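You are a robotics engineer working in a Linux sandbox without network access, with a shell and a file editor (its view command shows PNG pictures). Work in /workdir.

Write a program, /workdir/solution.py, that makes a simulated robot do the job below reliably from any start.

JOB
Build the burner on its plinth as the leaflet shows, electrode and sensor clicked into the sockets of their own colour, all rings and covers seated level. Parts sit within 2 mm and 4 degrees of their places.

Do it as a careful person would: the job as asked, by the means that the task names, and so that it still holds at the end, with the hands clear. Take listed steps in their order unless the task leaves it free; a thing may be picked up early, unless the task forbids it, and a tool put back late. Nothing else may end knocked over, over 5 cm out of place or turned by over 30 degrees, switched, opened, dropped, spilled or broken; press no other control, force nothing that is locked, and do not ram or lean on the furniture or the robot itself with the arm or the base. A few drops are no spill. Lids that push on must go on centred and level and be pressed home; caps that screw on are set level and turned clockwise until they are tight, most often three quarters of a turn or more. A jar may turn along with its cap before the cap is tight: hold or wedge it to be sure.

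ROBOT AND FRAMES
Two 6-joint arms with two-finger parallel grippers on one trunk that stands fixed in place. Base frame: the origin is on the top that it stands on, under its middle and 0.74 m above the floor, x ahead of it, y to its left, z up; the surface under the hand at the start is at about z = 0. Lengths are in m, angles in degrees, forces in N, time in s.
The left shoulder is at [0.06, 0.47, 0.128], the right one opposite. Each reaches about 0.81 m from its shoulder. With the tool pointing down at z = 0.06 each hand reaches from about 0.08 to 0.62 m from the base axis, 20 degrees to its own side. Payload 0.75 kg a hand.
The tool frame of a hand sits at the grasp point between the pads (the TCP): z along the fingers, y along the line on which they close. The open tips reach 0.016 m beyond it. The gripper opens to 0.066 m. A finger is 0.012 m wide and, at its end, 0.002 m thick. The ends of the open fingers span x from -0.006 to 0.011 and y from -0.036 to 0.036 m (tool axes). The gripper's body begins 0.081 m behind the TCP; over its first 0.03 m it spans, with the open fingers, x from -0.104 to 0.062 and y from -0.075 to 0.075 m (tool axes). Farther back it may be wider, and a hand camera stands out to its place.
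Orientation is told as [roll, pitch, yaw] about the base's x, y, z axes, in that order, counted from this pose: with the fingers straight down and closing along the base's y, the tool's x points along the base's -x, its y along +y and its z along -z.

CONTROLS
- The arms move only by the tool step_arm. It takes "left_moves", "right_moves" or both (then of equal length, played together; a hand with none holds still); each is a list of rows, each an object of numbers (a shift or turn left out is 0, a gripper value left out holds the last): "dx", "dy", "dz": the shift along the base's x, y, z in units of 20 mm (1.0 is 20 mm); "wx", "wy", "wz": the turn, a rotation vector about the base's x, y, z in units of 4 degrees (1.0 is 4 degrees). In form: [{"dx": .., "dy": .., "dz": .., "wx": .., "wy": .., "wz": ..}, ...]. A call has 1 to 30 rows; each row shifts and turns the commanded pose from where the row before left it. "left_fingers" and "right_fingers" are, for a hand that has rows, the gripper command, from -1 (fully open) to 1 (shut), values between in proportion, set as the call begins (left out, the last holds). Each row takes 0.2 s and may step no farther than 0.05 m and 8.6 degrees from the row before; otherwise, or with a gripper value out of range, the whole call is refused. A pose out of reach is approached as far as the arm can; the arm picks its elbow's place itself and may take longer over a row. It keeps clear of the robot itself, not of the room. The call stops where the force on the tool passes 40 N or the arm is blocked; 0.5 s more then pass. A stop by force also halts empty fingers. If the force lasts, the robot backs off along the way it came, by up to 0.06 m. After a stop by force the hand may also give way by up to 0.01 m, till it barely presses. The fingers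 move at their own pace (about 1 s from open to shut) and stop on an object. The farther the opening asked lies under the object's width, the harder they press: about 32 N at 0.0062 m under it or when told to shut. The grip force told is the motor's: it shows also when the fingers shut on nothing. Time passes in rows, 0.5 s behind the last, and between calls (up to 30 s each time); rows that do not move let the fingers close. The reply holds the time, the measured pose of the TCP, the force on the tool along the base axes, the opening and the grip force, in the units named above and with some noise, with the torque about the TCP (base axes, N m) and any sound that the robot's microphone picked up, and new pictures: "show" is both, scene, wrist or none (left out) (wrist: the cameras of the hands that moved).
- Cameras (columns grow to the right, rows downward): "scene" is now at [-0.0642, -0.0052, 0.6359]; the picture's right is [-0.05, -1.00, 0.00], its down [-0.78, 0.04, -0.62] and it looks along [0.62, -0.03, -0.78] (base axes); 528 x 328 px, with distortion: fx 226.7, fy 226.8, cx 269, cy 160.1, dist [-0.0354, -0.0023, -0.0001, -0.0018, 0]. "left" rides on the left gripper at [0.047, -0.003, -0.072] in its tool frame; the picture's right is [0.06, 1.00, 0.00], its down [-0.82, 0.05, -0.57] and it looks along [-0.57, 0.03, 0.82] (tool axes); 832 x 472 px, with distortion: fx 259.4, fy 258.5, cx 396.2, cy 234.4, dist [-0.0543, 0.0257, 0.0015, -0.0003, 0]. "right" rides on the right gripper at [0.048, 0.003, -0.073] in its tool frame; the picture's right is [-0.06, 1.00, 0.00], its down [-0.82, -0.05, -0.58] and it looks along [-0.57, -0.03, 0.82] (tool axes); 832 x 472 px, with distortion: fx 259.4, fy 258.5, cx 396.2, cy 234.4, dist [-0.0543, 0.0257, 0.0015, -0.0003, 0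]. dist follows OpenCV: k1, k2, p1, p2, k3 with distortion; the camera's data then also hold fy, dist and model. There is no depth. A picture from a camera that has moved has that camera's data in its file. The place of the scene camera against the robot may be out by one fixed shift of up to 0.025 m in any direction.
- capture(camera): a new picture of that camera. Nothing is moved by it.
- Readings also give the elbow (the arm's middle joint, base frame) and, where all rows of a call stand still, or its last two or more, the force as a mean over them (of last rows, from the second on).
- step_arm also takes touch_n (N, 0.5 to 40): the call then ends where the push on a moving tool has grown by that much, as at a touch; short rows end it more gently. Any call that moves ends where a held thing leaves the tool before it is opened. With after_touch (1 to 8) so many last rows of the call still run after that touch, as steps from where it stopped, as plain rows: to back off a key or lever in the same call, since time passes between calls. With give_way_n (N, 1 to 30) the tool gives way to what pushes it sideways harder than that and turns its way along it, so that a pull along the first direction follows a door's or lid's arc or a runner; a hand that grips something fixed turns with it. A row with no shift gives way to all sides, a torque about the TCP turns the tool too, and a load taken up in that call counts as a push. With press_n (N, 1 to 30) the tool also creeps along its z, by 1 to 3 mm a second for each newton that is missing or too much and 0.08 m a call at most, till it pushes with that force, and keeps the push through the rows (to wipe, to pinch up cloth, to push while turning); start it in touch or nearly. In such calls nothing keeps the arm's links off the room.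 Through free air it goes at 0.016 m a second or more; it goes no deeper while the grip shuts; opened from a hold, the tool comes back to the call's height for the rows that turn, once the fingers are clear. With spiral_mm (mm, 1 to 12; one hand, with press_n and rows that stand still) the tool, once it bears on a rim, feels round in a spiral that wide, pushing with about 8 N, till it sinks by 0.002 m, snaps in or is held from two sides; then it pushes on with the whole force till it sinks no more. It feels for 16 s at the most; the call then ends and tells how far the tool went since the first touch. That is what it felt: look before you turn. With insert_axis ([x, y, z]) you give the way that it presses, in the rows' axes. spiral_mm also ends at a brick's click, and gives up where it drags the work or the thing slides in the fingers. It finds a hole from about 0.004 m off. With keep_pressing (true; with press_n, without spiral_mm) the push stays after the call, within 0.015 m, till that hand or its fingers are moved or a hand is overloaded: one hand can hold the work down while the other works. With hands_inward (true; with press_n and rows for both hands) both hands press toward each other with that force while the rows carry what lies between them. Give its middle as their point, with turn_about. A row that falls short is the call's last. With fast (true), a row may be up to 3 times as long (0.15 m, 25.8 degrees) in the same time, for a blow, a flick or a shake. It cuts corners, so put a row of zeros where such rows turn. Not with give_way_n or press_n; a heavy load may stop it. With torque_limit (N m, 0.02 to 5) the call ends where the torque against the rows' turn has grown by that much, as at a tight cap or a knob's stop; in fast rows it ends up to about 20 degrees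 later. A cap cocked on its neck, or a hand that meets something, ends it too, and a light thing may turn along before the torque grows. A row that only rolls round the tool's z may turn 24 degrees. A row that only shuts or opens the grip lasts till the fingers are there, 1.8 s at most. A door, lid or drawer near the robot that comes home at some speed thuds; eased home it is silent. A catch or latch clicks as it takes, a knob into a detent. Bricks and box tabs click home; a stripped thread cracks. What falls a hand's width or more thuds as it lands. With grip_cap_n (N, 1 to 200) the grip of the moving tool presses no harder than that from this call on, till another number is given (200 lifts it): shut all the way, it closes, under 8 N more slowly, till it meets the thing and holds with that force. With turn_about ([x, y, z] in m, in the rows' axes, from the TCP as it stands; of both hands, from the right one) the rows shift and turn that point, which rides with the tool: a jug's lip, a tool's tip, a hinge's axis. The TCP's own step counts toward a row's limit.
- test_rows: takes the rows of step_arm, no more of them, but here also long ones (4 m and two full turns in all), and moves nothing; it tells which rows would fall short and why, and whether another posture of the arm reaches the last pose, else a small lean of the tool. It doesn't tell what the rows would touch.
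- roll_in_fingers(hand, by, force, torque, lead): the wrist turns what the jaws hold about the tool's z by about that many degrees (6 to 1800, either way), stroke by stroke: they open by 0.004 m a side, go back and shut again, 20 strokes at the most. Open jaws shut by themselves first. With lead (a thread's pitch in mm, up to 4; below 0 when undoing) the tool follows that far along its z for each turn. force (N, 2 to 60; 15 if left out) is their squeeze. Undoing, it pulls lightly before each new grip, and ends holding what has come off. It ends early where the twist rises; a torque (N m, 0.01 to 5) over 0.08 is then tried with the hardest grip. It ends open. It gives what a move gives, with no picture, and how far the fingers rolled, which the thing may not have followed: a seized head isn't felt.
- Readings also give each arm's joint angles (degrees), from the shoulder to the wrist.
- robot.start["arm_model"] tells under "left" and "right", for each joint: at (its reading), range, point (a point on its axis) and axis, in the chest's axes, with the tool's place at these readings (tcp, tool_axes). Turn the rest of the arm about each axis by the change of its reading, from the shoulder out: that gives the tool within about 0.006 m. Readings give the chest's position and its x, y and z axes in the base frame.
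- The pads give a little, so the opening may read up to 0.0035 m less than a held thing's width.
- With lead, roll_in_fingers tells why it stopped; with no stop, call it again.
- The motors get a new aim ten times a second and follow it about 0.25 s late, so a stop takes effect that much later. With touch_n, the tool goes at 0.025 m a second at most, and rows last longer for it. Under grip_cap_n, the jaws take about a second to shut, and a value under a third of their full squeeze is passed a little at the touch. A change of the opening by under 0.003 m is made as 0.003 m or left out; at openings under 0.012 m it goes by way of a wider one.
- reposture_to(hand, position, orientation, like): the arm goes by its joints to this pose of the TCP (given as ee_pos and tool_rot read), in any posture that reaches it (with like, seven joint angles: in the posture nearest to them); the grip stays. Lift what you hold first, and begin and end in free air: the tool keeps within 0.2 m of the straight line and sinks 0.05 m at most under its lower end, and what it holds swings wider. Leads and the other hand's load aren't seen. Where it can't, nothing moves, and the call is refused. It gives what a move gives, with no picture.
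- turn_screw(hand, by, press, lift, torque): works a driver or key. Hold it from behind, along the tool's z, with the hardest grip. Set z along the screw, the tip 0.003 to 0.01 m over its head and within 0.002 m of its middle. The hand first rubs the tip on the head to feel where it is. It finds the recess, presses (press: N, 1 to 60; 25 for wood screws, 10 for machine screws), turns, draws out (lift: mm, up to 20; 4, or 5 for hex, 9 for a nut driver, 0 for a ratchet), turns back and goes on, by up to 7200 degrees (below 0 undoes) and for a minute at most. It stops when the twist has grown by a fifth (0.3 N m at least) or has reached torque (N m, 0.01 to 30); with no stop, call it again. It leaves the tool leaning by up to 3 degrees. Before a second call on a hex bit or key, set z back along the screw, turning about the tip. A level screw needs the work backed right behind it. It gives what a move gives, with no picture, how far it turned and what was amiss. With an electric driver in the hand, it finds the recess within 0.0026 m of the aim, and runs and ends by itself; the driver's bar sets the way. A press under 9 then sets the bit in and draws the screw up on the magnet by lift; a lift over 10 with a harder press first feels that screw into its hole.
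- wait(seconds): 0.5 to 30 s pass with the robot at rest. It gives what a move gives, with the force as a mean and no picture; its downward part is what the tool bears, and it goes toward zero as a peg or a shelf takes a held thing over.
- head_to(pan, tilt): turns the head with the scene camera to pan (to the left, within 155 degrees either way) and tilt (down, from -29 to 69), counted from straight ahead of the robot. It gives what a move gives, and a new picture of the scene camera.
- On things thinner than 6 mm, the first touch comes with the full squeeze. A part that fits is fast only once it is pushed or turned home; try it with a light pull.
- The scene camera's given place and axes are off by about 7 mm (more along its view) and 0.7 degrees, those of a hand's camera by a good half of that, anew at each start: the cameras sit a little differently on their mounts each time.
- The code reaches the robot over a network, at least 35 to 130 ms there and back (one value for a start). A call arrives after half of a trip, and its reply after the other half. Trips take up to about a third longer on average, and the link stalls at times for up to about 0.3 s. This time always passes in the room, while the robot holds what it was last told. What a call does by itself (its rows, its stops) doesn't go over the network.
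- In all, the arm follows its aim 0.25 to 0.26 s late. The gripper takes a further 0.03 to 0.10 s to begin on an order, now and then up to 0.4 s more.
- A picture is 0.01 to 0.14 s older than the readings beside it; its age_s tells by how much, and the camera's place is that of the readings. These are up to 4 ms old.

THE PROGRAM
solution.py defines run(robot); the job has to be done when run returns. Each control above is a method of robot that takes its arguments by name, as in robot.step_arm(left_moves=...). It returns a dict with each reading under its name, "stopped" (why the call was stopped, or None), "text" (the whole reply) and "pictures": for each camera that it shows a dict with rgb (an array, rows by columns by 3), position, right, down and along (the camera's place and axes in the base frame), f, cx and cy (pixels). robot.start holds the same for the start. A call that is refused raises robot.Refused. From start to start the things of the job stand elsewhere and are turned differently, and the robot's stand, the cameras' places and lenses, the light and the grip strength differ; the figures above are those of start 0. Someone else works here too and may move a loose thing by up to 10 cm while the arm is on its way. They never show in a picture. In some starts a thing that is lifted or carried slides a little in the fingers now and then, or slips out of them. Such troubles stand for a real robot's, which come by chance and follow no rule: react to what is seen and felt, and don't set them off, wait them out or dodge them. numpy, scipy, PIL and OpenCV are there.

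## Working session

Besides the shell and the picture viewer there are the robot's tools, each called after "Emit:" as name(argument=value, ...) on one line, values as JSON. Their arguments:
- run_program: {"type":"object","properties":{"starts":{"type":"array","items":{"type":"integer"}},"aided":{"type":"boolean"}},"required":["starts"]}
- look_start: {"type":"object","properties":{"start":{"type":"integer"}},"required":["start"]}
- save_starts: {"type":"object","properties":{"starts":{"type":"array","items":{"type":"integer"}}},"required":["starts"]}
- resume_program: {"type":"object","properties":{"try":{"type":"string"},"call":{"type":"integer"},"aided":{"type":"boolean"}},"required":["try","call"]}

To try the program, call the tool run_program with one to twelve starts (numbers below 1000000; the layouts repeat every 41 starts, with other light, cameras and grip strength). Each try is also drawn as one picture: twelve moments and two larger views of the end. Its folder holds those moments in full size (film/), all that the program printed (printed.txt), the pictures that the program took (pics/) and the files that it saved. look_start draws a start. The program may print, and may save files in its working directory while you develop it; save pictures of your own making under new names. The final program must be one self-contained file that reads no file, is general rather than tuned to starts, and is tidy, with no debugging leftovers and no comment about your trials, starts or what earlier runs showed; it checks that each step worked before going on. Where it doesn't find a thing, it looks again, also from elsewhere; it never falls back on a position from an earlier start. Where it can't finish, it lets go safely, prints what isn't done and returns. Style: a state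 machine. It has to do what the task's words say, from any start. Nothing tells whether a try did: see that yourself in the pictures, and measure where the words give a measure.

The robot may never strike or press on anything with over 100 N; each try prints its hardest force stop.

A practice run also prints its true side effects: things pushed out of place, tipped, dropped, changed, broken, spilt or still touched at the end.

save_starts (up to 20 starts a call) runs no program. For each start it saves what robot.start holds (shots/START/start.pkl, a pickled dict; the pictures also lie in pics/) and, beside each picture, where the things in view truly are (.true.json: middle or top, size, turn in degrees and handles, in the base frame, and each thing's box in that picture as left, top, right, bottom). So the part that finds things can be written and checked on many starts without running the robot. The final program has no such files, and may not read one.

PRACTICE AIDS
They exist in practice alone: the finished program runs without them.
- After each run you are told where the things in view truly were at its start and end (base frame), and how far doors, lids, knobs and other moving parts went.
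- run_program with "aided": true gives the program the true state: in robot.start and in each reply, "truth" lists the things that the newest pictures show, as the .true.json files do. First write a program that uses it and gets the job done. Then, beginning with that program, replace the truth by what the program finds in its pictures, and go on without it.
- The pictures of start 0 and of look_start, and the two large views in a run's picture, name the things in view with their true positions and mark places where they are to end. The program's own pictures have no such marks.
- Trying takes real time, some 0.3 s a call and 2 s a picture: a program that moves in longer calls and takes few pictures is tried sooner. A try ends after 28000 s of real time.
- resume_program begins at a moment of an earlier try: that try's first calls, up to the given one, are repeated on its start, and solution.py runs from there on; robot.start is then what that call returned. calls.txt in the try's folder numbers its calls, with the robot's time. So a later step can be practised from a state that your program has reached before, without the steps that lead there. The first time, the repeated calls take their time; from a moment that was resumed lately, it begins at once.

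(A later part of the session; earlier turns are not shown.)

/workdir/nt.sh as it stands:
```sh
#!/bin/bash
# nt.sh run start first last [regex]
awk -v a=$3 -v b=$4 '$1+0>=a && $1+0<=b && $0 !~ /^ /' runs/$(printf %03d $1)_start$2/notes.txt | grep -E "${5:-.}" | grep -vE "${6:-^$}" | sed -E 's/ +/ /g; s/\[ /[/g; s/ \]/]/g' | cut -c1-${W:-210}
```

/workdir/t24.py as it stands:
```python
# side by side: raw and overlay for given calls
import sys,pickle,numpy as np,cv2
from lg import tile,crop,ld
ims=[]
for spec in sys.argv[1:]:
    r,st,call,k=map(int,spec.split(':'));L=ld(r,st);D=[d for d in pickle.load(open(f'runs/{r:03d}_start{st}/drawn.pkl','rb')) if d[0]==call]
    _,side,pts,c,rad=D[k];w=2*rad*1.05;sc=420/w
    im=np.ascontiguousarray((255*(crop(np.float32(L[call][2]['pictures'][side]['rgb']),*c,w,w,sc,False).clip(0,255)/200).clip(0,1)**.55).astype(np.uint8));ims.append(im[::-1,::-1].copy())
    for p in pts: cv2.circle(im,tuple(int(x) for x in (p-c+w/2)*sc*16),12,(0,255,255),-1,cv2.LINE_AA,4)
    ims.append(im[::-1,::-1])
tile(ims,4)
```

Emit:
run_program(starts=[0,6,26,30,20,17,3,39,9,12])

```text
start 0: the program ran to its end; ended at 649 s after 391 calls; force stops 1, the hardest at 40 N; side effects: none; picture: runs/020_start0/film.png
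truly, at the start (base frame, m): burner plinth middle [0.336, -0.032, 0.023], turned 89.0 degrees; mixing tube middle [0.157, 0.085, 0.017], turned 160.0 degrees; spoked burner head middle [0.471, 0.287, 0.023], turned -162.0 degrees; brass flame ring middle [0.305, 0.312, 0.019], turned 165.0 degrees; black cover ring middle [0.411, -0.289, 0.019], turned -169.0 degrees; small brass crown middle [0.374, -0.48, 0.01], turned -22.0 degrees; small black cover middle [0.25, -0.24, 0.02], turned -90.0 degrees; spark electrode middle [0.435, -0.385, 0.036], turned -90.0 degrees; flame sensor middle [0.375, -0.385, 0.036], turned -90.0 degrees; burner leaflet middle [0.605, -0.02, 0.133], turned -90.0 degrees; burner ring board middle [0.34, 0.26, 0.006], turned -90.0 degrees; burner parts board middle [0.34, -0.3, 0.012], turned -90.0 degrees; teal t-shirt middle [0.246, -0.648, 0.022], its own corners (two of the hem, then the upper outer ends) [[0.269, -0.698, 0.003], [0.24, -0.644, 0.002], [0.307, -0.615, 0.001], [0.131, -0.692, 0.001]], the middle of its top edge [0.21, -0.603, 0.002], 22% lying open
truly, at the end (base frame, m): burner plinth middle [0.337, -0.035, 0.023], turned 90.0 degrees; mixing tube middle [0.157, 0.085, 0.017], turned 160.0 degrees; spoked burner head middle [0.471, 0.287, 0.023], turned -162.0 degrees; brass flame ring middle [0.305, 0.312, 0.019], turned 165.0 degrees; black cover ring middle [0.411, -0.289, 0.019], turned -169.0 degrees; small brass crown middle [0.374, -0.48, 0.01], turned -22.0 degrees; small black cover middle [0.25, -0.24, 0.02], turned -90.0 degrees; spark electrode middle [0.337, -0.068, 0.057], turned -49.0 degrees; flame sensor middle [0.38, -0.353, 0.017], turned 92.0 degrees; burner parts board middle [0.34,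 -0.3, 0.012], turned -90.0 degrees; burner ring board middle [0.34, 0.26, 0.006], turned -90.0 degrees; teal t-shirt middle [0.246, -0.648, 0.022], its own corners (two of the hem, then the upper outer ends) [[0.269, -0.698, 0.003], [0.24, -0.644, 0.002], [0.307, -0.615, 0.001], [0.131, -0.692, 0.001]], the middle of its top edge [0.21, -0.603, 0.002], 22% lying open
flame sensor: it does not go home
Not done: flame sensor, mixing tube, spoked head, brass ring, black ring, brass crown, black cover

start 6: the program ran to its end; ended at 678 s after 494 calls; force stops 0; side effects: none; picture: runs/020_start6/film.png
truly, at the start (base frame, m): burner plinth middle [0.303, -0.061, 0.023], turned -91.0 degrees; mixing tube middle [0.212, 0.082, 0.029], turned -157.0 degrees; spoked burner head middle [0.41, 0.15, 0.023], turned -50.0 degrees; brass flame ring middle [0.324, 0.361, 0.018], turned -21.0 degrees; black cover ring middle [0.344, -0.333, 0.019], turned 94.0 degrees; small brass crown middle [0.397, -0.506, 0.016], turned -146.0 degrees; small black cover middle [0.169, -0.291, 0.01], turned -62.0 degrees; flame sensor middle [0.373, -0.428, 0.036], turned -90.0 degrees; burner ring board middle [0.34, 0.21, 0.006], turned -90.0 degrees; burner parts board middle [0.338, -0.344, 0.012], turned -90.0 degrees
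truly, at the end (base frame, m): burner plinth middle [0.303, -0.061, 0.023], turned -91.0 degrees; mixing tube middle [0.303, -0.061, 0.05], turned 164.0 degrees; spoked burner head middle [0.303, -0.06, 0.05], turned -92.0 degrees; brass flame ring middle [0.303, -0.06, 0.062], turned -129.0 degrees; black cover ring middle [0.302, -0.061, 0.07], turned 105.0 degrees; small brass crown middle [0.302, -0.061, 0.065], turned -37.0 degrees; small black cover middle [0.302, -0.06, 0.076], turned 177.0 degrees; spark electrode middle [0.304, -0.028, 0.056], turned -35.0 degrees; flame sensor middle [0.335, -0.061, 0.056], turned -53.0 degrees; burner parts board middle [0.337, -0.344, 0.012], turned -90.0 degrees; burner ring board middle [0.34, 0.21, 0.006], turned -90.0 degrees; teal t-shirt middle [0.245, -0.698, 0.022], its own corners (two of the hem, then the upper outer ends) [[0.268, -0.749, 0.003], [0.239, -0.694, 0.002], [0.307, -0.666, 0.001], [0.13, -0.742, 0.001]], the middle of its top edge [0.21, -0.653, 0.002], 22% lying open
The burner is built.

start 26: the program ran to its end; ended at 488 s after 298 calls; force stops 2, the hardest at 48 N; side effects: sb sensor is still touched; picture: runs/020_start26/film.png
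truly, at the start (base frame, m): burner plinth middle [0.305, -0.005, 0.023], turned -87.0 degrees; mixing tube middle [0.157, 0.1, 0.017], turned -107.0 degrees; spoked burner head middle [0.449, 0.309, 0.023], turned -4.0 degrees; brass flame ring middle [0.271, 0.371, 0.019], turned -35.0 degrees; black cover ring middle [0.312, -0.237, 0.019], turned 66.0 degrees; small brass crown middle [0.287, -0.387, 0.022], turned 141.0 degrees; small black cover middle [0.173, -0.216, 0.01], turned 16.0 degrees; spark electrode middle [0.435, -0.385, 0.036], turned -90.0 degrees; flame sensor middle [0.375, -0.385, 0.036], turned -90.0 degrees; burner parts board middle [0.34, -0.3, 0.012], turned -90.0 degrees; burner leaflet middle [0.613, -0.058, 0.133], turned -88.0 degrees; burner ring board middle [0.34, 0.26, 0.006], turned -90.0 degrees; teal t-shirt middle [0.245, -0.648, 0.022], its own corners (two of the hem, then the upper outer ends) [[0.268, -0.699, 0.003], [0.239, -0.644, 0.002], [0.307, -0.616, 0.001], [0.13, -0.692, 0.001]], the middle of its top edge [0.21, -0.603, 0.002], 22% lying open
truly, at the end (base frame, m): burner plinth middle [0.373, -0.006, 0.023], turned -74.0 degrees; mixing tube middle [0.157, 0.1, 0.017], turned -107.0 degrees; spoked burner head middle [0.449, 0.31, 0.023], turned -4.0 degrees; brass flame ring middle [0.271, 0.372, 0.019], turned -34.0 degrees; black cover ring middle [0.311, -0.237, 0.019], turned 65.0 degrees; small brass crown middle [0.286, -0.387, 0.022], turned 141.0 degrees; small black cover middle [0.172, -0.216, 0.01], turned 16.0 degrees; spark electrode middle [0.364, 0.026, 0.056], turned -11.0 degrees; flame sensor middle [0.381, -0.034, 0.146], turned -7.0 degrees; burner leaflet middle [0.613, -0.058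, 0.133], turned -88.0 degrees; burner parts board middle [0.339, -0.301, 0.012], turned -90.0 degrees; burner ring board middle [0.341, 0.261, 0.006], turned -90.0 degrees
setting up: the left arm could not be trued on the plinth
flame sensor: the arm was stopped on its way
flame sensor: the arm was stopped on its way
flame sensor: the arm was stopped on its way
flame sensor: the arm was stopped on its way
flame sensor: the arm was stopped on its way
flame sensor: the arm was stopped on its way
Not done: flame sensor, mixing tube, spoked head, brass ring, black ring, brass crown, black cover

start 30: the program ran to its end; ended at 617 s after 380 calls; force stops 1, the hardest at 40 N; side effects: sb sensor is still touched; picture: runs/020_start30/film.png
truly, at the start (base frame, m): burner plinth middle [0.3, -0.02, 0.023], turned -90.0 degrees; mixing tube middle [0.148, -0.03, 0.017], turned 108.0 degrees; spoked burner head middle [0.22, 0.185, 0.023], turned 166.0 degrees; brass flame ring middle [0.279, 0.402, 0.019], turned -41.0 degrees; black cover ring middle [0.356, -0.267, 0.019], turned 171.0 degrees; small brass crown middle [0.254, -0.441, 0.022], turned 11.0 degrees; small black cover middle [0.158, -0.271, 0.01], turned -15.0 degrees; spark electrode middle [0.426, -0.405, 0.036], turned -91.0 degrees; flame sensor middle [0.366, -0.404, 0.036], turned -91.0 degrees; burner parts board middle [0.333, -0.318, 0.012], turned -91.0 degrees; burner ring board middle [0.333, 0.257, 0.006], turned -90.0 degrees; teal t-shirt middle [0.245, -0.648, 0.022], its own corners (two of the hem, then the upper outer ends) [[0.268, -0.699, 0.003], [0.239, -0.644, 0.002], [0.307, -0.616, 0.001], [0.13, -0.692, 0.001]], the middle of its top edge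 [0.21, -0.603, 0.002], 22% lying open
truly, at the end (base frame, m): burner plinth middle [0.3, -0.02, 0.023], turned -90.0 degrees; mixing tube middle [0.148, -0.03, 0.017], turned 108.0 degrees; spoked burner head middle [0.22, 0.185, 0.023], turned 166.0 degrees; brass flame ring middle [0.279, 0.402, 0.019], turned -41.0 degrees; black cover ring middle [0.356, -0.267, 0.019], turned 171.0 degrees; small brass crown middle [0.253, -0.441, 0.022], turned 11.0 degrees; small black cover middle [0.158, -0.271, 0.01], turned -15.0 degrees; spark electrode middle [0.3, 0.013, 0.056], turned -28.0 degrees; flame sensor middle [0.243, -0.418, 0.277], turned -80.0 degrees; burner parts board middle [0.332, -0.319, 0.012], turned -91.0 degrees; burner ring board middle [0.333, 0.257, 0.006], turned -90.0 degrees; teal t-shirt middle [0.245, -0.648, 0.022], its own corners (two of the hem, then the upper outer ends) [[0.268, -0.699, 0.003], [0.239, -0.644, 0.002], [0.307, -0.616, 0.001], [0.13, -0.692, 0.001]], the middle of its top edge [0.21, -0.603, 0.002], 22% lying open
flame sensor: it does not go home
flame sensor: the arm was stopped on its way
Not done: flame sensor, mixing tube, spoked head, brass ring, black ring, brass crown, black cover

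start 20: the program ran to its end; ended at 539 s after 315 calls; force stops 6, the hardest at 52 N; side effects: sb plinth is still touched; sb sensor is still touched; picture: runs/020_start20/film.png
truly, at the start (base frame, m): burner plinth middle [0.373, -0.021, 0.023], turned 7.0 degrees; mixing tube middle [0.225, 0.082, 0.013], turned -180.0 degrees; spoked burner head middle [0.41, 0.2, 0.023], turned -50.0 degrees; brass flame ring middle [0.294, 0.423, 0.016], turned 170.0 degrees; black cover ring middle [0.39, -0.275, 0.019], turned 109.0 degrees; small brass crown middle [0.234, -0.39, 0.022], turned -163.0 degrees; small black cover middle [0.159, -0.236, 0.008], turned 168.0 degrees; spark electrode middle [0.435, -0.385, 0.036], turned -90.0 degrees; flame sensor middle [0.375, -0.385, 0.036], turned -90.0 degrees; burner ring board middle [0.34, 0.26, 0.006], turned -90.0 degrees; burner leaflet middle [0.605, -0.02, 0.133], turned -90.0 degrees; burner parts board middle [0.34, -0.3, 0.012], turned -90.0 degrees
truly, at the end (base frame, m): burner plinth middle [0.372, -0.022, 0.023], turned 7.0 degrees; mixing tube middle [0.225, 0.082, 0.013], turned -180.0 degrees; spoked burner head middle [0.41, 0.2, 0.023], turned -50.0 degrees; brass flame ring middle [0.294, 0.423, 0.016], turned 170.0 degrees; black cover ring middle [0.389, -0.275, 0.019], turned 109.0 degrees; small brass crown middle [0.233, -0.39, 0.022], turned -163.0 degrees; small black cover middle [0.159, -0.236, 0.008], turned 168.0 degrees; spark electrode middle [0.34, -0.026, 0.056], turned -60.0 degrees; flame sensor middle [0.368, -0.004, 0.054], turned 176.0 degrees; burner leaflet middle [0.605, -0.02, 0.133], turned -90.0 degrees; burner ring board middle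 [0.34, 0.26, 0.006], turned -90.0 degrees; burner parts board middle [0.339, -0.3, 0.012], turned -90.0 degrees
flame sensor: it is not between the fingers
flame sensor: the arm was stopped on its way
flame sensor: the arm was stopped on its way
flame sensor: the arm was stopped on its way
flame sensor: the arm was stopped on its way
Not done: flame sensor, mixing tube, spoked head, brass ring, black ring, brass crown, black cover

start 17: the program ran to its end; ended at 838 s after 493 calls; force stops 0; side effects: none; picture: runs/020_start17/film.png
truly, at the start (base frame, m): burner plinth middle [0.239, -0.027, 0.023], turned -173.0 degrees; mixing tube middle [0.155, 0.135, 0.017], turned -21.0 degrees; spoked burner head middle [0.316, 0.195, 0.023], turned -158.0 degrees; brass flame ring middle [0.296, 0.363, 0.019], turned 95.0 degrees; black cover ring middle [0.391, -0.244, 0.019], turned -149.0 degrees; small brass crown middle [0.18, -0.368, 0.019], turned -162.0 degrees; small black cover middle [0.167, -0.252, 0.01], turned 47.0 degrees; spark electrode middle [0.435, -0.385, 0.036], turned -90.0 degrees; flame sensor middle [0.375, -0.385, 0.036], turned -90.0 degrees; burner parts board middle [0.34, -0.3, 0.012], turned -90.0 degrees; burner ring board middle [0.34, 0.26, 0.006], turned -90.0 degrees; teal t-shirt middle [0.246, -0.648, 0.022], its own corners (two of the hem, then the upper outer ends) [[0.269, -0.698, 0.003], [0.24, -0.644, 0.002], [0.307, -0.615, 0.001], [0.131, -0.692, 0.001]], the middle of its top edge [0.21, -0.603, 0.002], 22% lying open; burner leaflet middle [0.61, -0.017, 0.133], turned -89.0 degrees
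truly, at the end (base frame, m): burner plinth middle [0.238, -0.032, 0.023], turned -174.0 degrees; mixing tube middle [0.155, 0.135, 0.017], turned -21.0 degrees; spoked burner head middle [0.316, 0.195, 0.023], turned -158.0 degrees; brass flame ring middle [0.296, 0.363, 0.019], turned 95.0 degrees; black cover ring middle [0.391, -0.244, 0.019], turned -149.0 degrees; small brass crown middle [0.179, -0.368, 0.019], turned -162.0 degrees; small black cover middle [0.167, -0.252, 0.01], turned 47.0 degrees; spark electrode middle [0.271, -0.028, 0.056], turned -44.0 degrees; flame sensor middle [0.36, -0.39, 0.028], turned -82.0 degrees; burner parts board middle [0.34, -0.3, 0.012], turned -90.0 degrees; burner ring board middle [0.34, 0.26, 0.006], turned -90.0 degrees; teal t-shirt middle [0.246, -0.648, 0.022], its own corners (two of the hem, then the upper outer ends) [[0.269, -0.698, 0.003], [0.24, -0.644, 0.002], [0.307, -0.615, 0.001], [0.131, -0.692, 0.001]], the middle of its top edge [0.21, -0.603, 0.002], 22% lying open
spark electrode: it is not on its seat
spark electrode: it is not on its seat
spark electrode: it is not on its seat
flame sensor: it does not go home
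Not done: flame sensor, mixing tube, spoked head, brass ring, black ring, brass crown, black cover

start 3: the program ran to its end; ended at 630 s after 473 calls; force stops 0; side effects: none; picture: runs/020_start3/film.png
truly, at the start (base frame, m): burner plinth middle [0.3, -0.02, 0.023], turned -90.0 degrees; mixing tube middle [0.155, -0.019, 0.017], turned 30.0 degrees; spoked burner head middle [0.462, 0.286, 0.023], turned -7.0 degrees; brass flame ring middle [0.289, 0.401, 0.019], turned 132.0 degrees; black cover ring middle [0.385, -0.295, 0.019], turned -179.0 degrees; small brass crown middle [0.207, -0.434, 0.022], turned 33.0 degrees; small black cover middle [0.244, -0.223, 0.02], turned 78.0 degrees; spark electrode middle [0.419, -0.378, 0.036], turned -89.0 degrees; flame sensor middle [0.359, -0.379, 0.036], turned -89.0 degrees; burner parts board middle [0.322, -0.295, 0.012], turned -89.0 degrees; burner ring board middle [0.34, 0.26, 0.006], turned -90.0 degrees; burner leaflet middle [0.618, -0.029, 0.133], turned -91.0 degrees
truly, at the end (base frame, m): burner plinth middle [0.3, -0.02, 0.023], turned -90.0 degrees; mixing tube middle [0.3, -0.02, 0.05], turned -53.0 degrees; spoked burner head middle [0.3, -0.02, 0.05], turned -89.0 degrees; brass flame ring middle [0.3, -0.021, 0.062], turned 65.0 degrees; black cover ring middle [0.3, -0.02, 0.07], turned -127.0 degrees; small brass crown middle [0.3, -0.021, 0.065], turned 73.0 degrees; small black cover middle [0.301, -0.021, 0.076], turned 79.0 degrees; spark electrode middle [0.3, 0.013, 0.056], turned -3.0 degrees; flame sensor middle [0.332, -0.02, 0.056], turned -4.0 degrees; burner parts board middle [0.322, -0.295, 0.012], turned -89.0 degrees; burner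 ring board middle [0.34, 0.26, 0.006], turned -90.0 degrees; teal t-shirt middle [0.246, -0.648, 0.022], its own corners (two of the hem, then the upper outer ends) [[0.269, -0.698, 0.003], [0.24, -0.644, 0.002], [0.307, -0.615, 0.001], [0.131, -0.692, 0.001]], the middle of its top edge [0.21, -0.603, 0.002], 22% lying open
The burner is built.

start 39: the program ran to its end; ended at 618 s after 348 calls; force stops 0; side effects: none; picture: runs/020_start39/film.png
truly, at the start (base frame, m): burner plinth middle [0.306, -0.021, 0.023], turned -91.0 degrees; mixing tube middle [0.157, 0.05, 0.017], turned 11.0 degrees; spoked burner head middle [0.4, 0.225, 0.023], turned -45.0 degrees; brass flame ring middle [0.297, 0.401, 0.019], turned 165.0 degrees; black cover ring middle [0.428, -0.279, 0.019], turned -91.0 degrees; small brass crown middle [0.249, -0.33, 0.022], turned -44.0 degrees; small black cover middle [0.171, -0.223, 0.01], turned -63.0 degrees; spark electrode middle [0.435, -0.385, 0.036], turned -90.0 degrees; flame sensor middle [0.375, -0.385, 0.036], turned -90.0 degrees; burner parts board middle [0.34, -0.3, 0.012], turned -90.0 degrees; burner leaflet middle [0.605, -0.02, 0.133], turned -90.0 degrees; burner ring board middle [0.325, 0.279, 0.006], turned -85.0 degrees; teal t-shirt middle [0.245, -0.648, 0.022], its own corners (two of the hem, then the upper outer ends) [[0.268, -0.699, 0.003], [0.239, -0.644, 0.002], [0.307, -0.616, 0.001], [0.13, -0.692, 0.001]], the middle of its top edge [0.21, -0.603, 0.002], 22% lying open
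truly, at the end (base frame, m): burner plinth middle [0.303, -0.032, 0.023], turned -91.0 degrees; mixing tube middle [0.157, 0.05, 0.017], turned 11.0 degrees; spoked burner head middle [0.4, 0.225, 0.023], turned -45.0 degrees; brass flame ring middle [0.297, 0.401, 0.019], turned 165.0 degrees; black cover ring middle [0.428, -0.279, 0.019], turned -91.0 degrees; small brass crown middle [0.249, -0.33, 0.022], turned -44.0 degrees; small black cover middle [0.171, -0.223, 0.01], turned -63.0 degrees; spark electrode middle [0.466, -0.381, 0.023], turned -74.0 degrees; flame sensor middle [0.375, -0.385, 0.036], turned -90.0 degrees; burner ring board middle [0.325, 0.279, 0.006], turned -85.0 degrees; burner parts board middle [0.34, -0.3, 0.012], turned -90.0 degrees; teal t-shirt middle [0.245, -0.648, 0.022], its own corners (two of the hem, then the upper outer ends) [[0.268, -0.699, 0.003], [0.239, -0.644, 0.002], [0.307, -0.616, 0.001], [0.13, -0.692, 0.001]], the middle of its top edge [0.21, -0.603, 0.002], 22% lying open
spark electrode: it does not go home
Not done: spark electrode, flame sensor, mixing tube, spoked head, brass ring, black ring, brass crown, black cover

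start 9: the program ran to its end; ended at 415 s after 248 calls; force stops 0; side effects: sb plinth is still touched; sb sensor is still touched; picture: runs/020_start9/film.png
truly, at the start (base frame, m): burner plinth middle [0.305, -0.024, 0.023], turned -87.0 degrees; mixing tube middle [0.234, 0.166, 0.029], turned 86.0 degrees; spoked burner head middle [0.395, 0.207, 0.023], turned -54.0 degrees; brass flame ring middle [0.316, 0.388, 0.019], turned 177.0 degrees; black cover ring middle [0.383, -0.265, 0.019], turned 162.0 degrees; small brass crown middle [0.248, -0.442, 0.022], turned -73.0 degrees; small black cover middle [0.149, -0.272, 0.008], turned -41.0 degrees; spark electrode middle [0.435, -0.385, 0.036], turned -90.0 degrees; flame sensor middle [0.375, -0.385, 0.036], turned -90.0 degrees; burner parts board middle [0.34, -0.3, 0.012], turned -90.0 degrees; burner ring board middle [0.329, 0.271, 0.006], turned -94.0 degrees; burner leaflet middle [0.622, -0.015, 0.133], turned -90.0 degrees; teal t-shirt middle [0.246, -0.648, 0.022], its own corners (two of the hem, then the upper outer ends) [[0.269, -0.698, 0.003], [0.24, -0.644, 0.002], [0.307, -0.615, 0.001], [0.131, -0.692, 0.001]], the middle of its top edge [0.21, -0.603, 0.002], 22% lying open
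truly, at the end (base frame, m): burner plinth middle [0.293, -0.018, 0.023], turned -88.0 degrees; mixing tube middle [0.234, 0.166, 0.029], turned 86.0 degrees; spoked burner head middle [0.395, 0.207, 0.023], turned -54.0 degrees; brass flame ring middle [0.316, 0.388, 0.019], turned 177.0 degrees; black cover ring middle [0.383, -0.265, 0.019], turned 161.0 degrees; small brass crown middle [0.248, -0.442, 0.022], turned -73.0 degrees; small black cover middle [0.149, -0.272, 0.008], turned -41.0 degrees; spark electrode middle [0.292, 0.015, 0.056], turned -48.0 degrees; flame sensor middle [0.291, -0.054, 0.058], turned -52.0 degrees; burner parts board middle [0.34, -0.3, 0.012], turned -90.0 degrees; burner ring board middle [0.329, 0.271, 0.006], turned -94.0 degrees; burner leaflet middle [0.622, -0.015, 0.133], turned -90.0 degrees
flame sensor: the arm was stopped on its way
flame sensor: the arm was stopped on its way
flame sensor: the arm was stopped on its way
flame sensor: the arm was stopped on its way
flame sensor: the arm was stopped on its way
flame sensor: the arm was stopped on its way
flame sensor: the arm was stopped on its way
Not done: flame sensor, mixing tube, spoked head, brass ring, black ring, brass crown, black cover

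start 12: the program ran to its end; ended at 800 s after 558 calls; force stops 0; side effects: none; picture: runs/020_start12/film.png
truly, at the start (base frame, m): burner plinth middle [0.305, -0.013, 0.023], turned -89.0 degrees; mixing tube middle [0.171, 0.027, 0.017], turned -166.0 degrees; spoked burner head middle [0.458, 0.29, 0.023], turned 85.0 degrees; brass flame ring middle [0.295, 0.349, 0.019], turned -94.0 degrees; black cover ring middle [0.409, -0.263, 0.019], turned 164.0 degrees; small brass crown middle [0.292, -0.334, 0.022], turned 162.0 degrees; small black cover middle [0.242, -0.223, 0.02], turned -100.0 degrees; spark electrode middle [0.435, -0.385, 0.036], turned -90.0 degrees; flame sensor middle [0.375, -0.385, 0.036], turned -90.0 degrees; burner parts board middle [0.34, -0.3, 0.012], turned -90.0 degrees; burner leaflet middle [0.614, -0.012, 0.133], turned -91.0 degrees; burner ring board middle [0.331, 0.282, 0.006], turned -94.0 degrees
truly, at the end (base frame, m): burner plinth middle [0.305, -0.013, 0.023], turned -89.0 degrees; mixing tube middle [0.305, -0.013, 0.05], turned -98.0 degrees; spoked burner head middle [0.305, -0.013, 0.05], turned -92.0 degrees; brass flame ring middle [0.305, -0.014, 0.062], turned -101.0 degrees; black cover ring middle [0.305, -0.014, 0.07], turned -150.0 degrees; small brass crown middle [0.305, -0.014, 0.065], turned -171.0 degrees; small black cover middle [0.304, -0.014, 0.076], turned -94.0 degrees; spark electrode middle [0.305, 0.019, 0.056], turned -39.0 degrees; flame sensor middle [0.337, -0.013, 0.056], turned -21.0 degrees; burner parts board middle [0.34, -0.3, 0.012], turned -90.0 degrees; burner ring board middle [0.331, 0.282, 0.006], turned -94.0 degrees; teal t-shirt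 middle [0.246, -0.648, 0.022], its own corners (two of the hem, then the upper outer ends) [[0.269, -0.698, 0.003], [0.24, -0.644, 0.002], [0.307, -0.615, 0.001], [0.131, -0.692, 0.001]], the middle of its top edge [0.21, -0.603, 0.002], 22% lying open
spark electrode: it is not where it was seen
mixing tube: the fingers do not get round it
The burner is built.
```

```bash
cd /workdir; cat mon.txt | head -8; for s in 0 39; do echo "--- $s"; W=170 ./nt.sh 20 $s 70 260 'hold|steer|align|insert|felt|nudg|press|heard|!!|TROUB|hover|reach|last' '==' | head -64; done
```

```text
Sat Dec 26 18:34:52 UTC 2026
               total        used        free      shared  buff/cache   available
Mem:            3984        1154        2621          13         431        2829
USER       PID %CPU %MEM    VSZ   RSS TTY      STAT START   TIME COMMAND
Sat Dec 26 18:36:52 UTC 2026
--- 0
80 153.8 last look 0.47 0.51 [1.82 0.26] [0.4 0.7 -0.][0.51 -0.53 0.]
82 157.1 hover -3.6 0 drag 1.01
82 157.1 reach [3.7 -0.7 3.6][0.1 -0.44 0.09]
85 162.1 hover 0.5 1 drag 1.11
85 162.1 reach [-0.4 1.2 -0.5][0.16 -0.47 -0.05]
89 167.0 hold 0.52 70 [-0.1 -0. -0.1][-0.01 0.03 0.] slid 0.53 [-0. -0.1 -0.9][0.06 -0.67 -0.01]
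92 171.3 hold 0.5 70 [-0.1 -0.1 -0.][0.08 0.28 -0.02] slid 0.51 [0. -0.1 -0.8][0.11 -0.48 -0.02]
95 174.8 hover -2.2 1 drag 0.98
97 176.5 hold 0.59 70 [-0.2 -0. -0.][0. -0.09 -0.] slid 0.59 [-0.2 -0. -0.][0. -0.09 -0.]
101 179.9 steer (2.2, 0.4) 34 (1.8, 0.5) 4 (1.0, 0.9) 34 (0.7, 0.7) 3 (0.3, 0.7) [0.2 0.2 -0.][-0.67 0.62 0.08]
102 180.7 hold 0.58 70 [-0.2 -0. -0.][-0. 0.1 0.] slid 0.58 [-0.2 -0. -0.][-0. 0.1 0.]
102 180.7 aligned [0.8 0.1 14.6][-0.76 -1.1 -0.14]
103 183.6 inserted [0.2 0. 0.6][-0.11 -0.05 -0.] [-0.6 -0.9 5.1]
104 184.6 pressed [0.2 -0.1 0.5][-0.1 -0.04 -0.01] [0.1 0.1 8.]
105 185.6 pressed [0.1 -0. 0.4][-0.02 -0.07 -0.08] [1. 0. 11.2]
106 186.6 pressed [0.1 -0. 0.2][-0.02 -0.06 -0.13] [5.7 5.7 17.8]
107 187.5 heard ['heard: snap']
107 187.5 pressed [0.4 -0.3 -0.5][-0.09 -0.12 -0.13] [4.9 5.5 20.6]
128 215.3 last look 0.44 0.44 [0.9 0.65] [0.6 0.9 -1.5][0.73 0.19 0.01]
130 218.1 hover -0.2 0 drag 1.2
130 218.1 reach [1.3 0.4 0.2][-0.32 -0.12 0.17]
134 223.5 hold 0.45 68 [-0.5 -0.3 -0.2][0.78 1.01 -0.17] slid 0.35 [-2.4 0.1 4.2][0.04 -9. -0.]
137 227.8 hold 0.54 67 [-0.6 -0. -0.3][0.45 0.73 -0.1] slid 0.53 [-0.4 -0.2 -1.][0.57 0.09 -0.12]
140 231.5 hover 0.4 1 drag 1.12
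142 233.1 hold 0.49 68 [-0.5 -0.6 -0.3][1.08 1.27 -0.23] slid 0.47 [-0.4 -0.6 -1.][1.12 0.41 -0.24]
143 234.1 steer (0.6, 0.3) 3 (0.5, 0.4) [0.4 0.3 -0.][0.14 0.56 -0.36]
144 234.8 hold 0.45 66 [-0.5 0.4 -0.3][-0.35 1.07 0.08] slid 0.46 [-0.3 0.3 -1.1][-0.27 0.39 0.06]
144 234.8 aligned [0.4 -0.1 16.][0.28 -1.03 0.34]
145 237.8 inserted [-0.8 1.4 8.][0.94 -0.2 0.34] [-4.3 -9.6 12.]
146 254.5 felt [1.4 0.8 1.2][0.48 -0.61 1.24] [5.7 9.3 15.7]
147 255.5 nudged [1.8 0.6 0.8][0.61 -0.84 0.38] [3.1 3.7 15.9]
148 256.5 pressed [2.1 0.1 0.3][0.53 -1.02 0.25] [5.4 9.2 18.6]
149 257.4 pressed [2.2 0.1 0.2][0.51 -1.06 0.25] [2.2 2.5 17.9]
150 258.4 pressed [1.7 0.3 -1.9][0.63 -0.83 0.16] [2.1 3.9 18.5]
151 259.4 pressed [0.6 0.4 -4.8][0.8 -0.43 0.17] [1.1 0.8 20.6]
152 260.4 pressed [0.4 0.5 -4.8][0.77 -0.4 0.18] [7.4 10. 27.8]
153 261.4 pressed [0.5 0.3 -4.8][0.76 -0.43 0.17] [1.9 1.9 27.8]
154 262.4 pressed [0.5 0.4 -4.8][0.88 -0.5 0.17] [1.6 4. 32.]
155 263.7 !! stopped in row 2 (right hand): the force on the tool passed its limit at 40 N (the readings are from after the stop); the commanded pose is now the measured 
155 263.7 pressed [0.5 0.8 -5.][0.94 -0.41 0.19] [-3.4 -6. -2.4]
156 281.3 felt [7.1 1.3 -4.2][-0.06 -3.16 1.47] [-10.1 -7.6 13.5]
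159 285.5 hold 0.21 66 [0.2 0. 0.2][0.63 -1.61 -0.14] slid 0.27 [-7.1 -0. -2.9][0.51 -16.04 -0.04]
163 290.2 hover 0.4 2 drag 0.48
165 291.7 hold 0.23 67 [-0.3 0.1 -0.][0.33 -0.95 -0.07] slid 0.32 [-4.8 0. 3.2][0.52 -15.95 -0.04]
172 297.3 steer (6.6, 10.9) 0345 (0.6, 9.7) 5 (1.1, 9.5) 3 (1.2, 9.5) 3 (1.4, 9.5) 4 (1.4, 9.5) 34 (1.4, 9.5) 3 [1.4 0.5 -0.][-10.85 5.96 -0.69]
173 298.1 hold 0.26 47 [0.2 -0.1 0.1][-0.19 -1.05 -0.02] slid 0.36 [1.7 -0. 4.9][-0.08 1.61 -0.01]
173 298.1 steer (0.8, 8.8) [0.5 0.7 0.][-9.94 5.69 -0.63]
174 299.0 hold 0.34 52 [0.1 -0. 0.1][0.2 -0.6 0.] slid 0.33 [-2.7 0.4 5.7][-0.28 -6.3 -0.03]
174 299.0 aligned [-0.8 0.4 8.8][-6.03 -10.45 0.61]
175 301.3 inserted [-2.6 1.2 -4.2][-5.43 -9.2 0.65] [-4.2 -8.3 0.]
176 302.3 pressed [-3.6 1.5 -8.5][-5.17 -8.68 0.66] [-4.2 -8.8 0.1]
177 303.3 pressed [-4.1 2. -11.5][-4.99 -8.39 0.66] [0. 0.9 2.8]
178 304.3 pressed [-4.9 2.3 -13.8][-4.88 -8.12 0.67] [0.1 0.2 3.2]
179 305.3 pressed [-5. 2.3 -14.][-4.87 -8.1 0.67] [-1.6 -5. 6.5]
180 306.4 pressed [-5. 2.3 -14.][-4.87 -8.1 0.67] [-1. -1.2 11.8]
181 307.4 pressed [-5. 2.2 -14.][-4.86 -8.11 0.71] [-2.1 -5.7 14.4]
182 308.4 pressed [-5. 2.2 -14.][-4.86 -8.11 0.71] [-1.5 -4.4 18.6]
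183 309.3 pressed [-5.1 2.2 -13.9][-4.86 -8.1 0.71] [-1.5 -2.3 20.3]
184 315.7 !! stopped in row 2 (right hand): it sank and bears again, or is held from two sides; the commanded pose is now the measured one []
184 315.7 felt [-14.7 -0.9 -24.7][-3.31 -5.99 0.86] [-3.5 -6.8 -2.1]
187 320.5 hold 0.2 53 [-0.1 0.1 -0.][0.05 -0.18 0.] slid 0.32 [0.6 0.7 10.1][-0.61 -0.25 -0.02]
190 324.9 hover -1.9 1 drag 0.25
192 326.4 hold 0.21 67 [0. 0.2 0.][0.75 -1.35 0.04] slid 0.3 [10.1 -0.1 -0.6][1.13 14.63 -0.1]
199 332.0 steer (10.4, 11.7) 034 (0.7, 9.7) 045 (3.1, 9.0) 45 (2.8, 9.9) 4 (1.0, 9.6) 4 (1.2, 9.2) 45 (1.7, 9.7) 4 [0.9 1.4 -0.][11.23 -5.42 -10.08]
--- 39
80 149.8 last look 0.37 0.4 [1.2 0.26] [1.1 -0.2 -1.6][-0.51 -0.14 -0.]
82 152.9 hover -1.8 0 drag 0.73
82 152.9 reach [0.3 0.4 1.8][0.36 -0.42 -0.05]
86 157.7 hold 0.21 67 [-0.1 0. -0.1][-0.02 0.32 0.] slid 0.43 [-1.4 -0.1 -1.8][0.15 -1.84 -0.03]
89 162.5 hold 0.48 65 [0. 0. 0.1][0.08 -0.13 -0.01] slid 0.48 [0. 0. 0.1][0.08 -0.13 -0.01]
93 166.8 hover 1.2 2 drag 1.83
95 168.4 hold 0.51 66 [0. -0. 0.1][0.09 -0.47 -0.02] slid 0.39 [3.7 -0.5 2.4][0.43 9.57 -0.11]
98 170.9 steer (1.6, 0.6) 34 (1.4, 1.1) 4 (2.4, 1.3) 34 (0.4, 0.9) [-0.1 -0.3 -0.][-0.88 0.84 -0.11]
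99 171.7 hold 0.5 65 [-0.2 -0.2 0.][0.22 -0.64 -0.04] slid 0.52 [5. -0.1 1.7][-0.18 14.44 0.06]
102 174.2 steer (0.6, 1.0) 3 (0.6, 1.0) 3 (0.7, 1.0) 3 (0.5, 1.0) [0.3 0.4 -0.][-0.89 0.88 -0.2]
103 175.0 hold 0.5 67 [0.1 0.1 0.1][-0.03 -0.36 0.] slid 0.45 [3.6 0.4 2.4][-0.68 9.51 0.17]
103 175.0 aligned [-0.1 0.1 16.7][1.03 1.3 0.16]
104 178.0 inserted [0.5 -1.1 9.5][0.42 0.81 0.13] [-0.3 -0.7 16.2]
105 190.1 !! stopped in row 2 (right hand): it sank and bears again, or is held from two sides; the commanded pose is now the measured one []
105 190.1 felt [4.9 -1.8 -2.4][-0.43 0.71 0.5] [-1.6 -1.7 -1.]
106 191.3 pressed [4.8 -1.8 -2.4][-0.41 0.78 0.49] [1.9 3.2 4.2]
107 192.2 pressed [4.8 -1.7 -2.4][-0.32 0.78 0.51] [-2.9 -4.3 4.4]
108 193.2 pressed [4.9 -1.7 -2.4][-0.31 0.76 0.56] [3.7 5.9 10.4]
109 194.2 pressed [4.9 -1.6 -2.3][-0.3 0.77 0.56] [1.3 1.9 12.5]
110 195.2 pressed [5. -1.7 -2.3][-0.34 0.8 0.45] [2.3 5.5 16.1]
111 196.2 pressed [5.1 -1.7 -2.3][-0.3 0.89 0.43] [7.4 11.7 22.]
112 197.2 pressed [5.1 -1.7 -2.3][-0.31 0.91 0.38] [-0.8 -2.4 18.]
113 198.2 pressed [5.2 -1.6 -2.4][-0.24 0.89 0.3] [3. 4.8 25.2]
114 215.0 felt [7.5 3.9 -2.6][-1.59 -2.28 -0.7] [10.9 11.9 13.1]
117 218.1 hold 0.3 65 [-0.4 -0.1 -0.1][0.45 -0.45 -0.08] slid 0.19 [-3. -0. 5.9][0.99 -13.09 -0.07]
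122 225.9 hover -2.8 3 drag 2.07
124 227.5 hold 0.32 65 [-0.3 -0.3 -0.1][0.69 -0.42 -0.12] slid 0.4 [3.9 -0.2 -4.3][0.19 14.59 -0.06]
131 233.4 steer (5.1, 0.4) 4 (1.9, 1.3) 34 (1.5, 1.3) 34 (1.3, 1.3) 45 (1.0, 0.8) 34 (1.9, 1.3) 4 (2.2, 1.3) 4 [-0.8 -2. -0.][-1.41 0.84 2.19]
132 234.2 hold 0.27 65 [-0. -0. -0.][-0.16 0.23 0.03] slid 0.28 [2.6 -0.2 4.5][0.45 5.9 -0.1]
138 239.1 steer (0.6, 0.6) 3 (0.7, 0.5) 3 (0.8, 0.5) 3 (0.8, 0.5) 4 (2.2, 0.9) 34 (1.8, 0.8) 4 (0.5, 0.6) [-0.5 -0.1 -0.][-0.54 0.07 2.16]
139 239.9 hold 0.25 65 [-0.1 -0.1 -0.1][0.2 -0.01 -0.03] slid 0.23 [2.4 0.7 3.7][-0.57 4.33 0.12]
139 239.9 aligned [-0.7 1.2 14.7][0.71 1.13 -2.08]
140 242.6 inserted [1.4 1.4 6.1][0.38 0.06 -2.05] [-7.1 -13.4 6.3]
141 251.5 !! stopped in row 2 (right hand): it sank and bears again, or is held from two sides; the commanded pose is now the measured one []
141 251.5 felt [-6.6 2.6 -1.1][0.54 0.52 -2.05] [6.1 9.6 6.5]
142 252.5 pressed [-7. 2.9 -1.1][0.81 1. -2.09] [9.8 17.7 8.3]
143 253.5 pressed [-6.8 2.9 -1.1][0.81 1. -2.14] [3.6 5.2 6.]
144 254.5 pressed [-6.8 2.9 -1.1][0.8 0.99 -2.09] [-0.8 0.9 6.7]
145 255.5 pressed [-6.2 2.7 -1.1][0.75 0.77 -2.16] [-3.2 -7.1 7.4]
146 256.5 pressed [-6.3 2.8 -1.1][0.69 0.8 -2.18] [2.2 3.9 16.1]
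147 257.5 pressed [-6. 2.7 -0.9][0.67 0.78 -2.18] [0.2 0. 19.5]
148 258.5 pressed [-6. 2.8 -0.8][0.67 0.79 -2.24] [-3.4 -4.9 19.1]
149 259.5 pressed [-5.9 2.8 -0.9][0.74 0.73 -2.26] [-1.7 -3.5 24.5]
150 276.2 felt [-5.1 2.2 -1.5][-0.68 -2.4 -2.98] [-7.2 -15.8 12.9]
153 280.2 hold 0.18 66 [0.1 0.3 0.1][0.48 -0.16 -0.08] slid 0.35 [2.7 -0.1 -1.7][0.48 9.81 -0.12]
156 284.0 hover -0.9 1 drag 1.13
158 285.5 hold 0.32 69 [0.2 -0.2 -0.1][0.22 1.13 -0.06] slid 0.33 [4.1 -0.3 -0.2][0.31 15.13 -0.16]
159 286.5 steer (1.3, 0.6) 4 (0.3, 0.4) [0.3 -0.1 -0.][0.51 -0.18 0.25]
160 287.3 hold 0.37 69 [0.1 -0.2 -0.1][0.22 0.92 -0.07] slid 0.37 [0.1 -0.2 -0.1][0.22 0.92 -0.07]
160 287.3 aligned [-0.7 0.2 15.][0.21 0.21 -0.26]
161 290.0 inserted [0. 0.7 0.5][-0.16 -0.81 -0.29] [-1.4 -3.2 6.]
162 291.0 pressed [0. 0.7 0.5][-0.31 -0.74 -0.42] [-5.1 -8.4 7.1]
163 292.0 pressed [0.1 0.8 0.5][-0.31 -0.75 -0.43] [-4.1 -7.2 12.8]
164 293.0 pressed [0.2 0.8 0.4][-0.3 -0.8 -0.59] [0.6 -1.1 19.]
165 294.0 pressed [0.1 0.9 0.5][-0.27 -0.77 -0.47] [-1.4 -4.5 19.6]
166 295.0 pressed [0.2 0.9 0.4][-0.4 -0.73 -0.54] [-3. -7.5 17.8]
167 296.0 pressed [0.2 1. 0.4][-0.36 -0.75 -0.54] [-0.1 -4.8 24.6]
168 297.0 pressed [0.3 1. 0.4][-0.36 -0.75 -0.54] [-1.6 -2.8 28.6]
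169 298.0 pressed [0.3 1. 0.4][-0.33 -0.76 -0.53] [4.2 1.3 37.4]
170 314.8 felt [3.4 -3. -0.][-2.26 -4.67 -0.91] [8.4 11.9 13.5]
173 317.5 hold 0.21 69 [-0.2 -0.1 -0.1][0.1 0.02 -0.04] slid 0.29 [-3.5 0.3 -2.4][1.12 -8.91 -0.3]
176 322.8 hover 0.9 1 drag 1.41
178 324.4 hold 0.28 70 [-0.4 -0.2 -0.2][0.69 0.72 -0.24] slid 0.22 [-2.1 0.2 1.6][0.37 -9.54 -0.11]
185 330.2 steer (3.2, 0.6) 345 (2.5, 0.9) 34 (1.1, 0.5) 34 (0.9, 0.5) 34 (1.5, 0.5) 34 (0.4, 0.5) 3 (1.6, 0.6) 4 [-1. -1.3 -0.][-0.3 0.7 1.58]
```

```bash
cd /workdir && python3 t24.py 20:0:142:0 20:0:144:0 20:0:159:0 20:39:103:0 20:39:117:0 20:39:160:0
```

```text
(no output)
```

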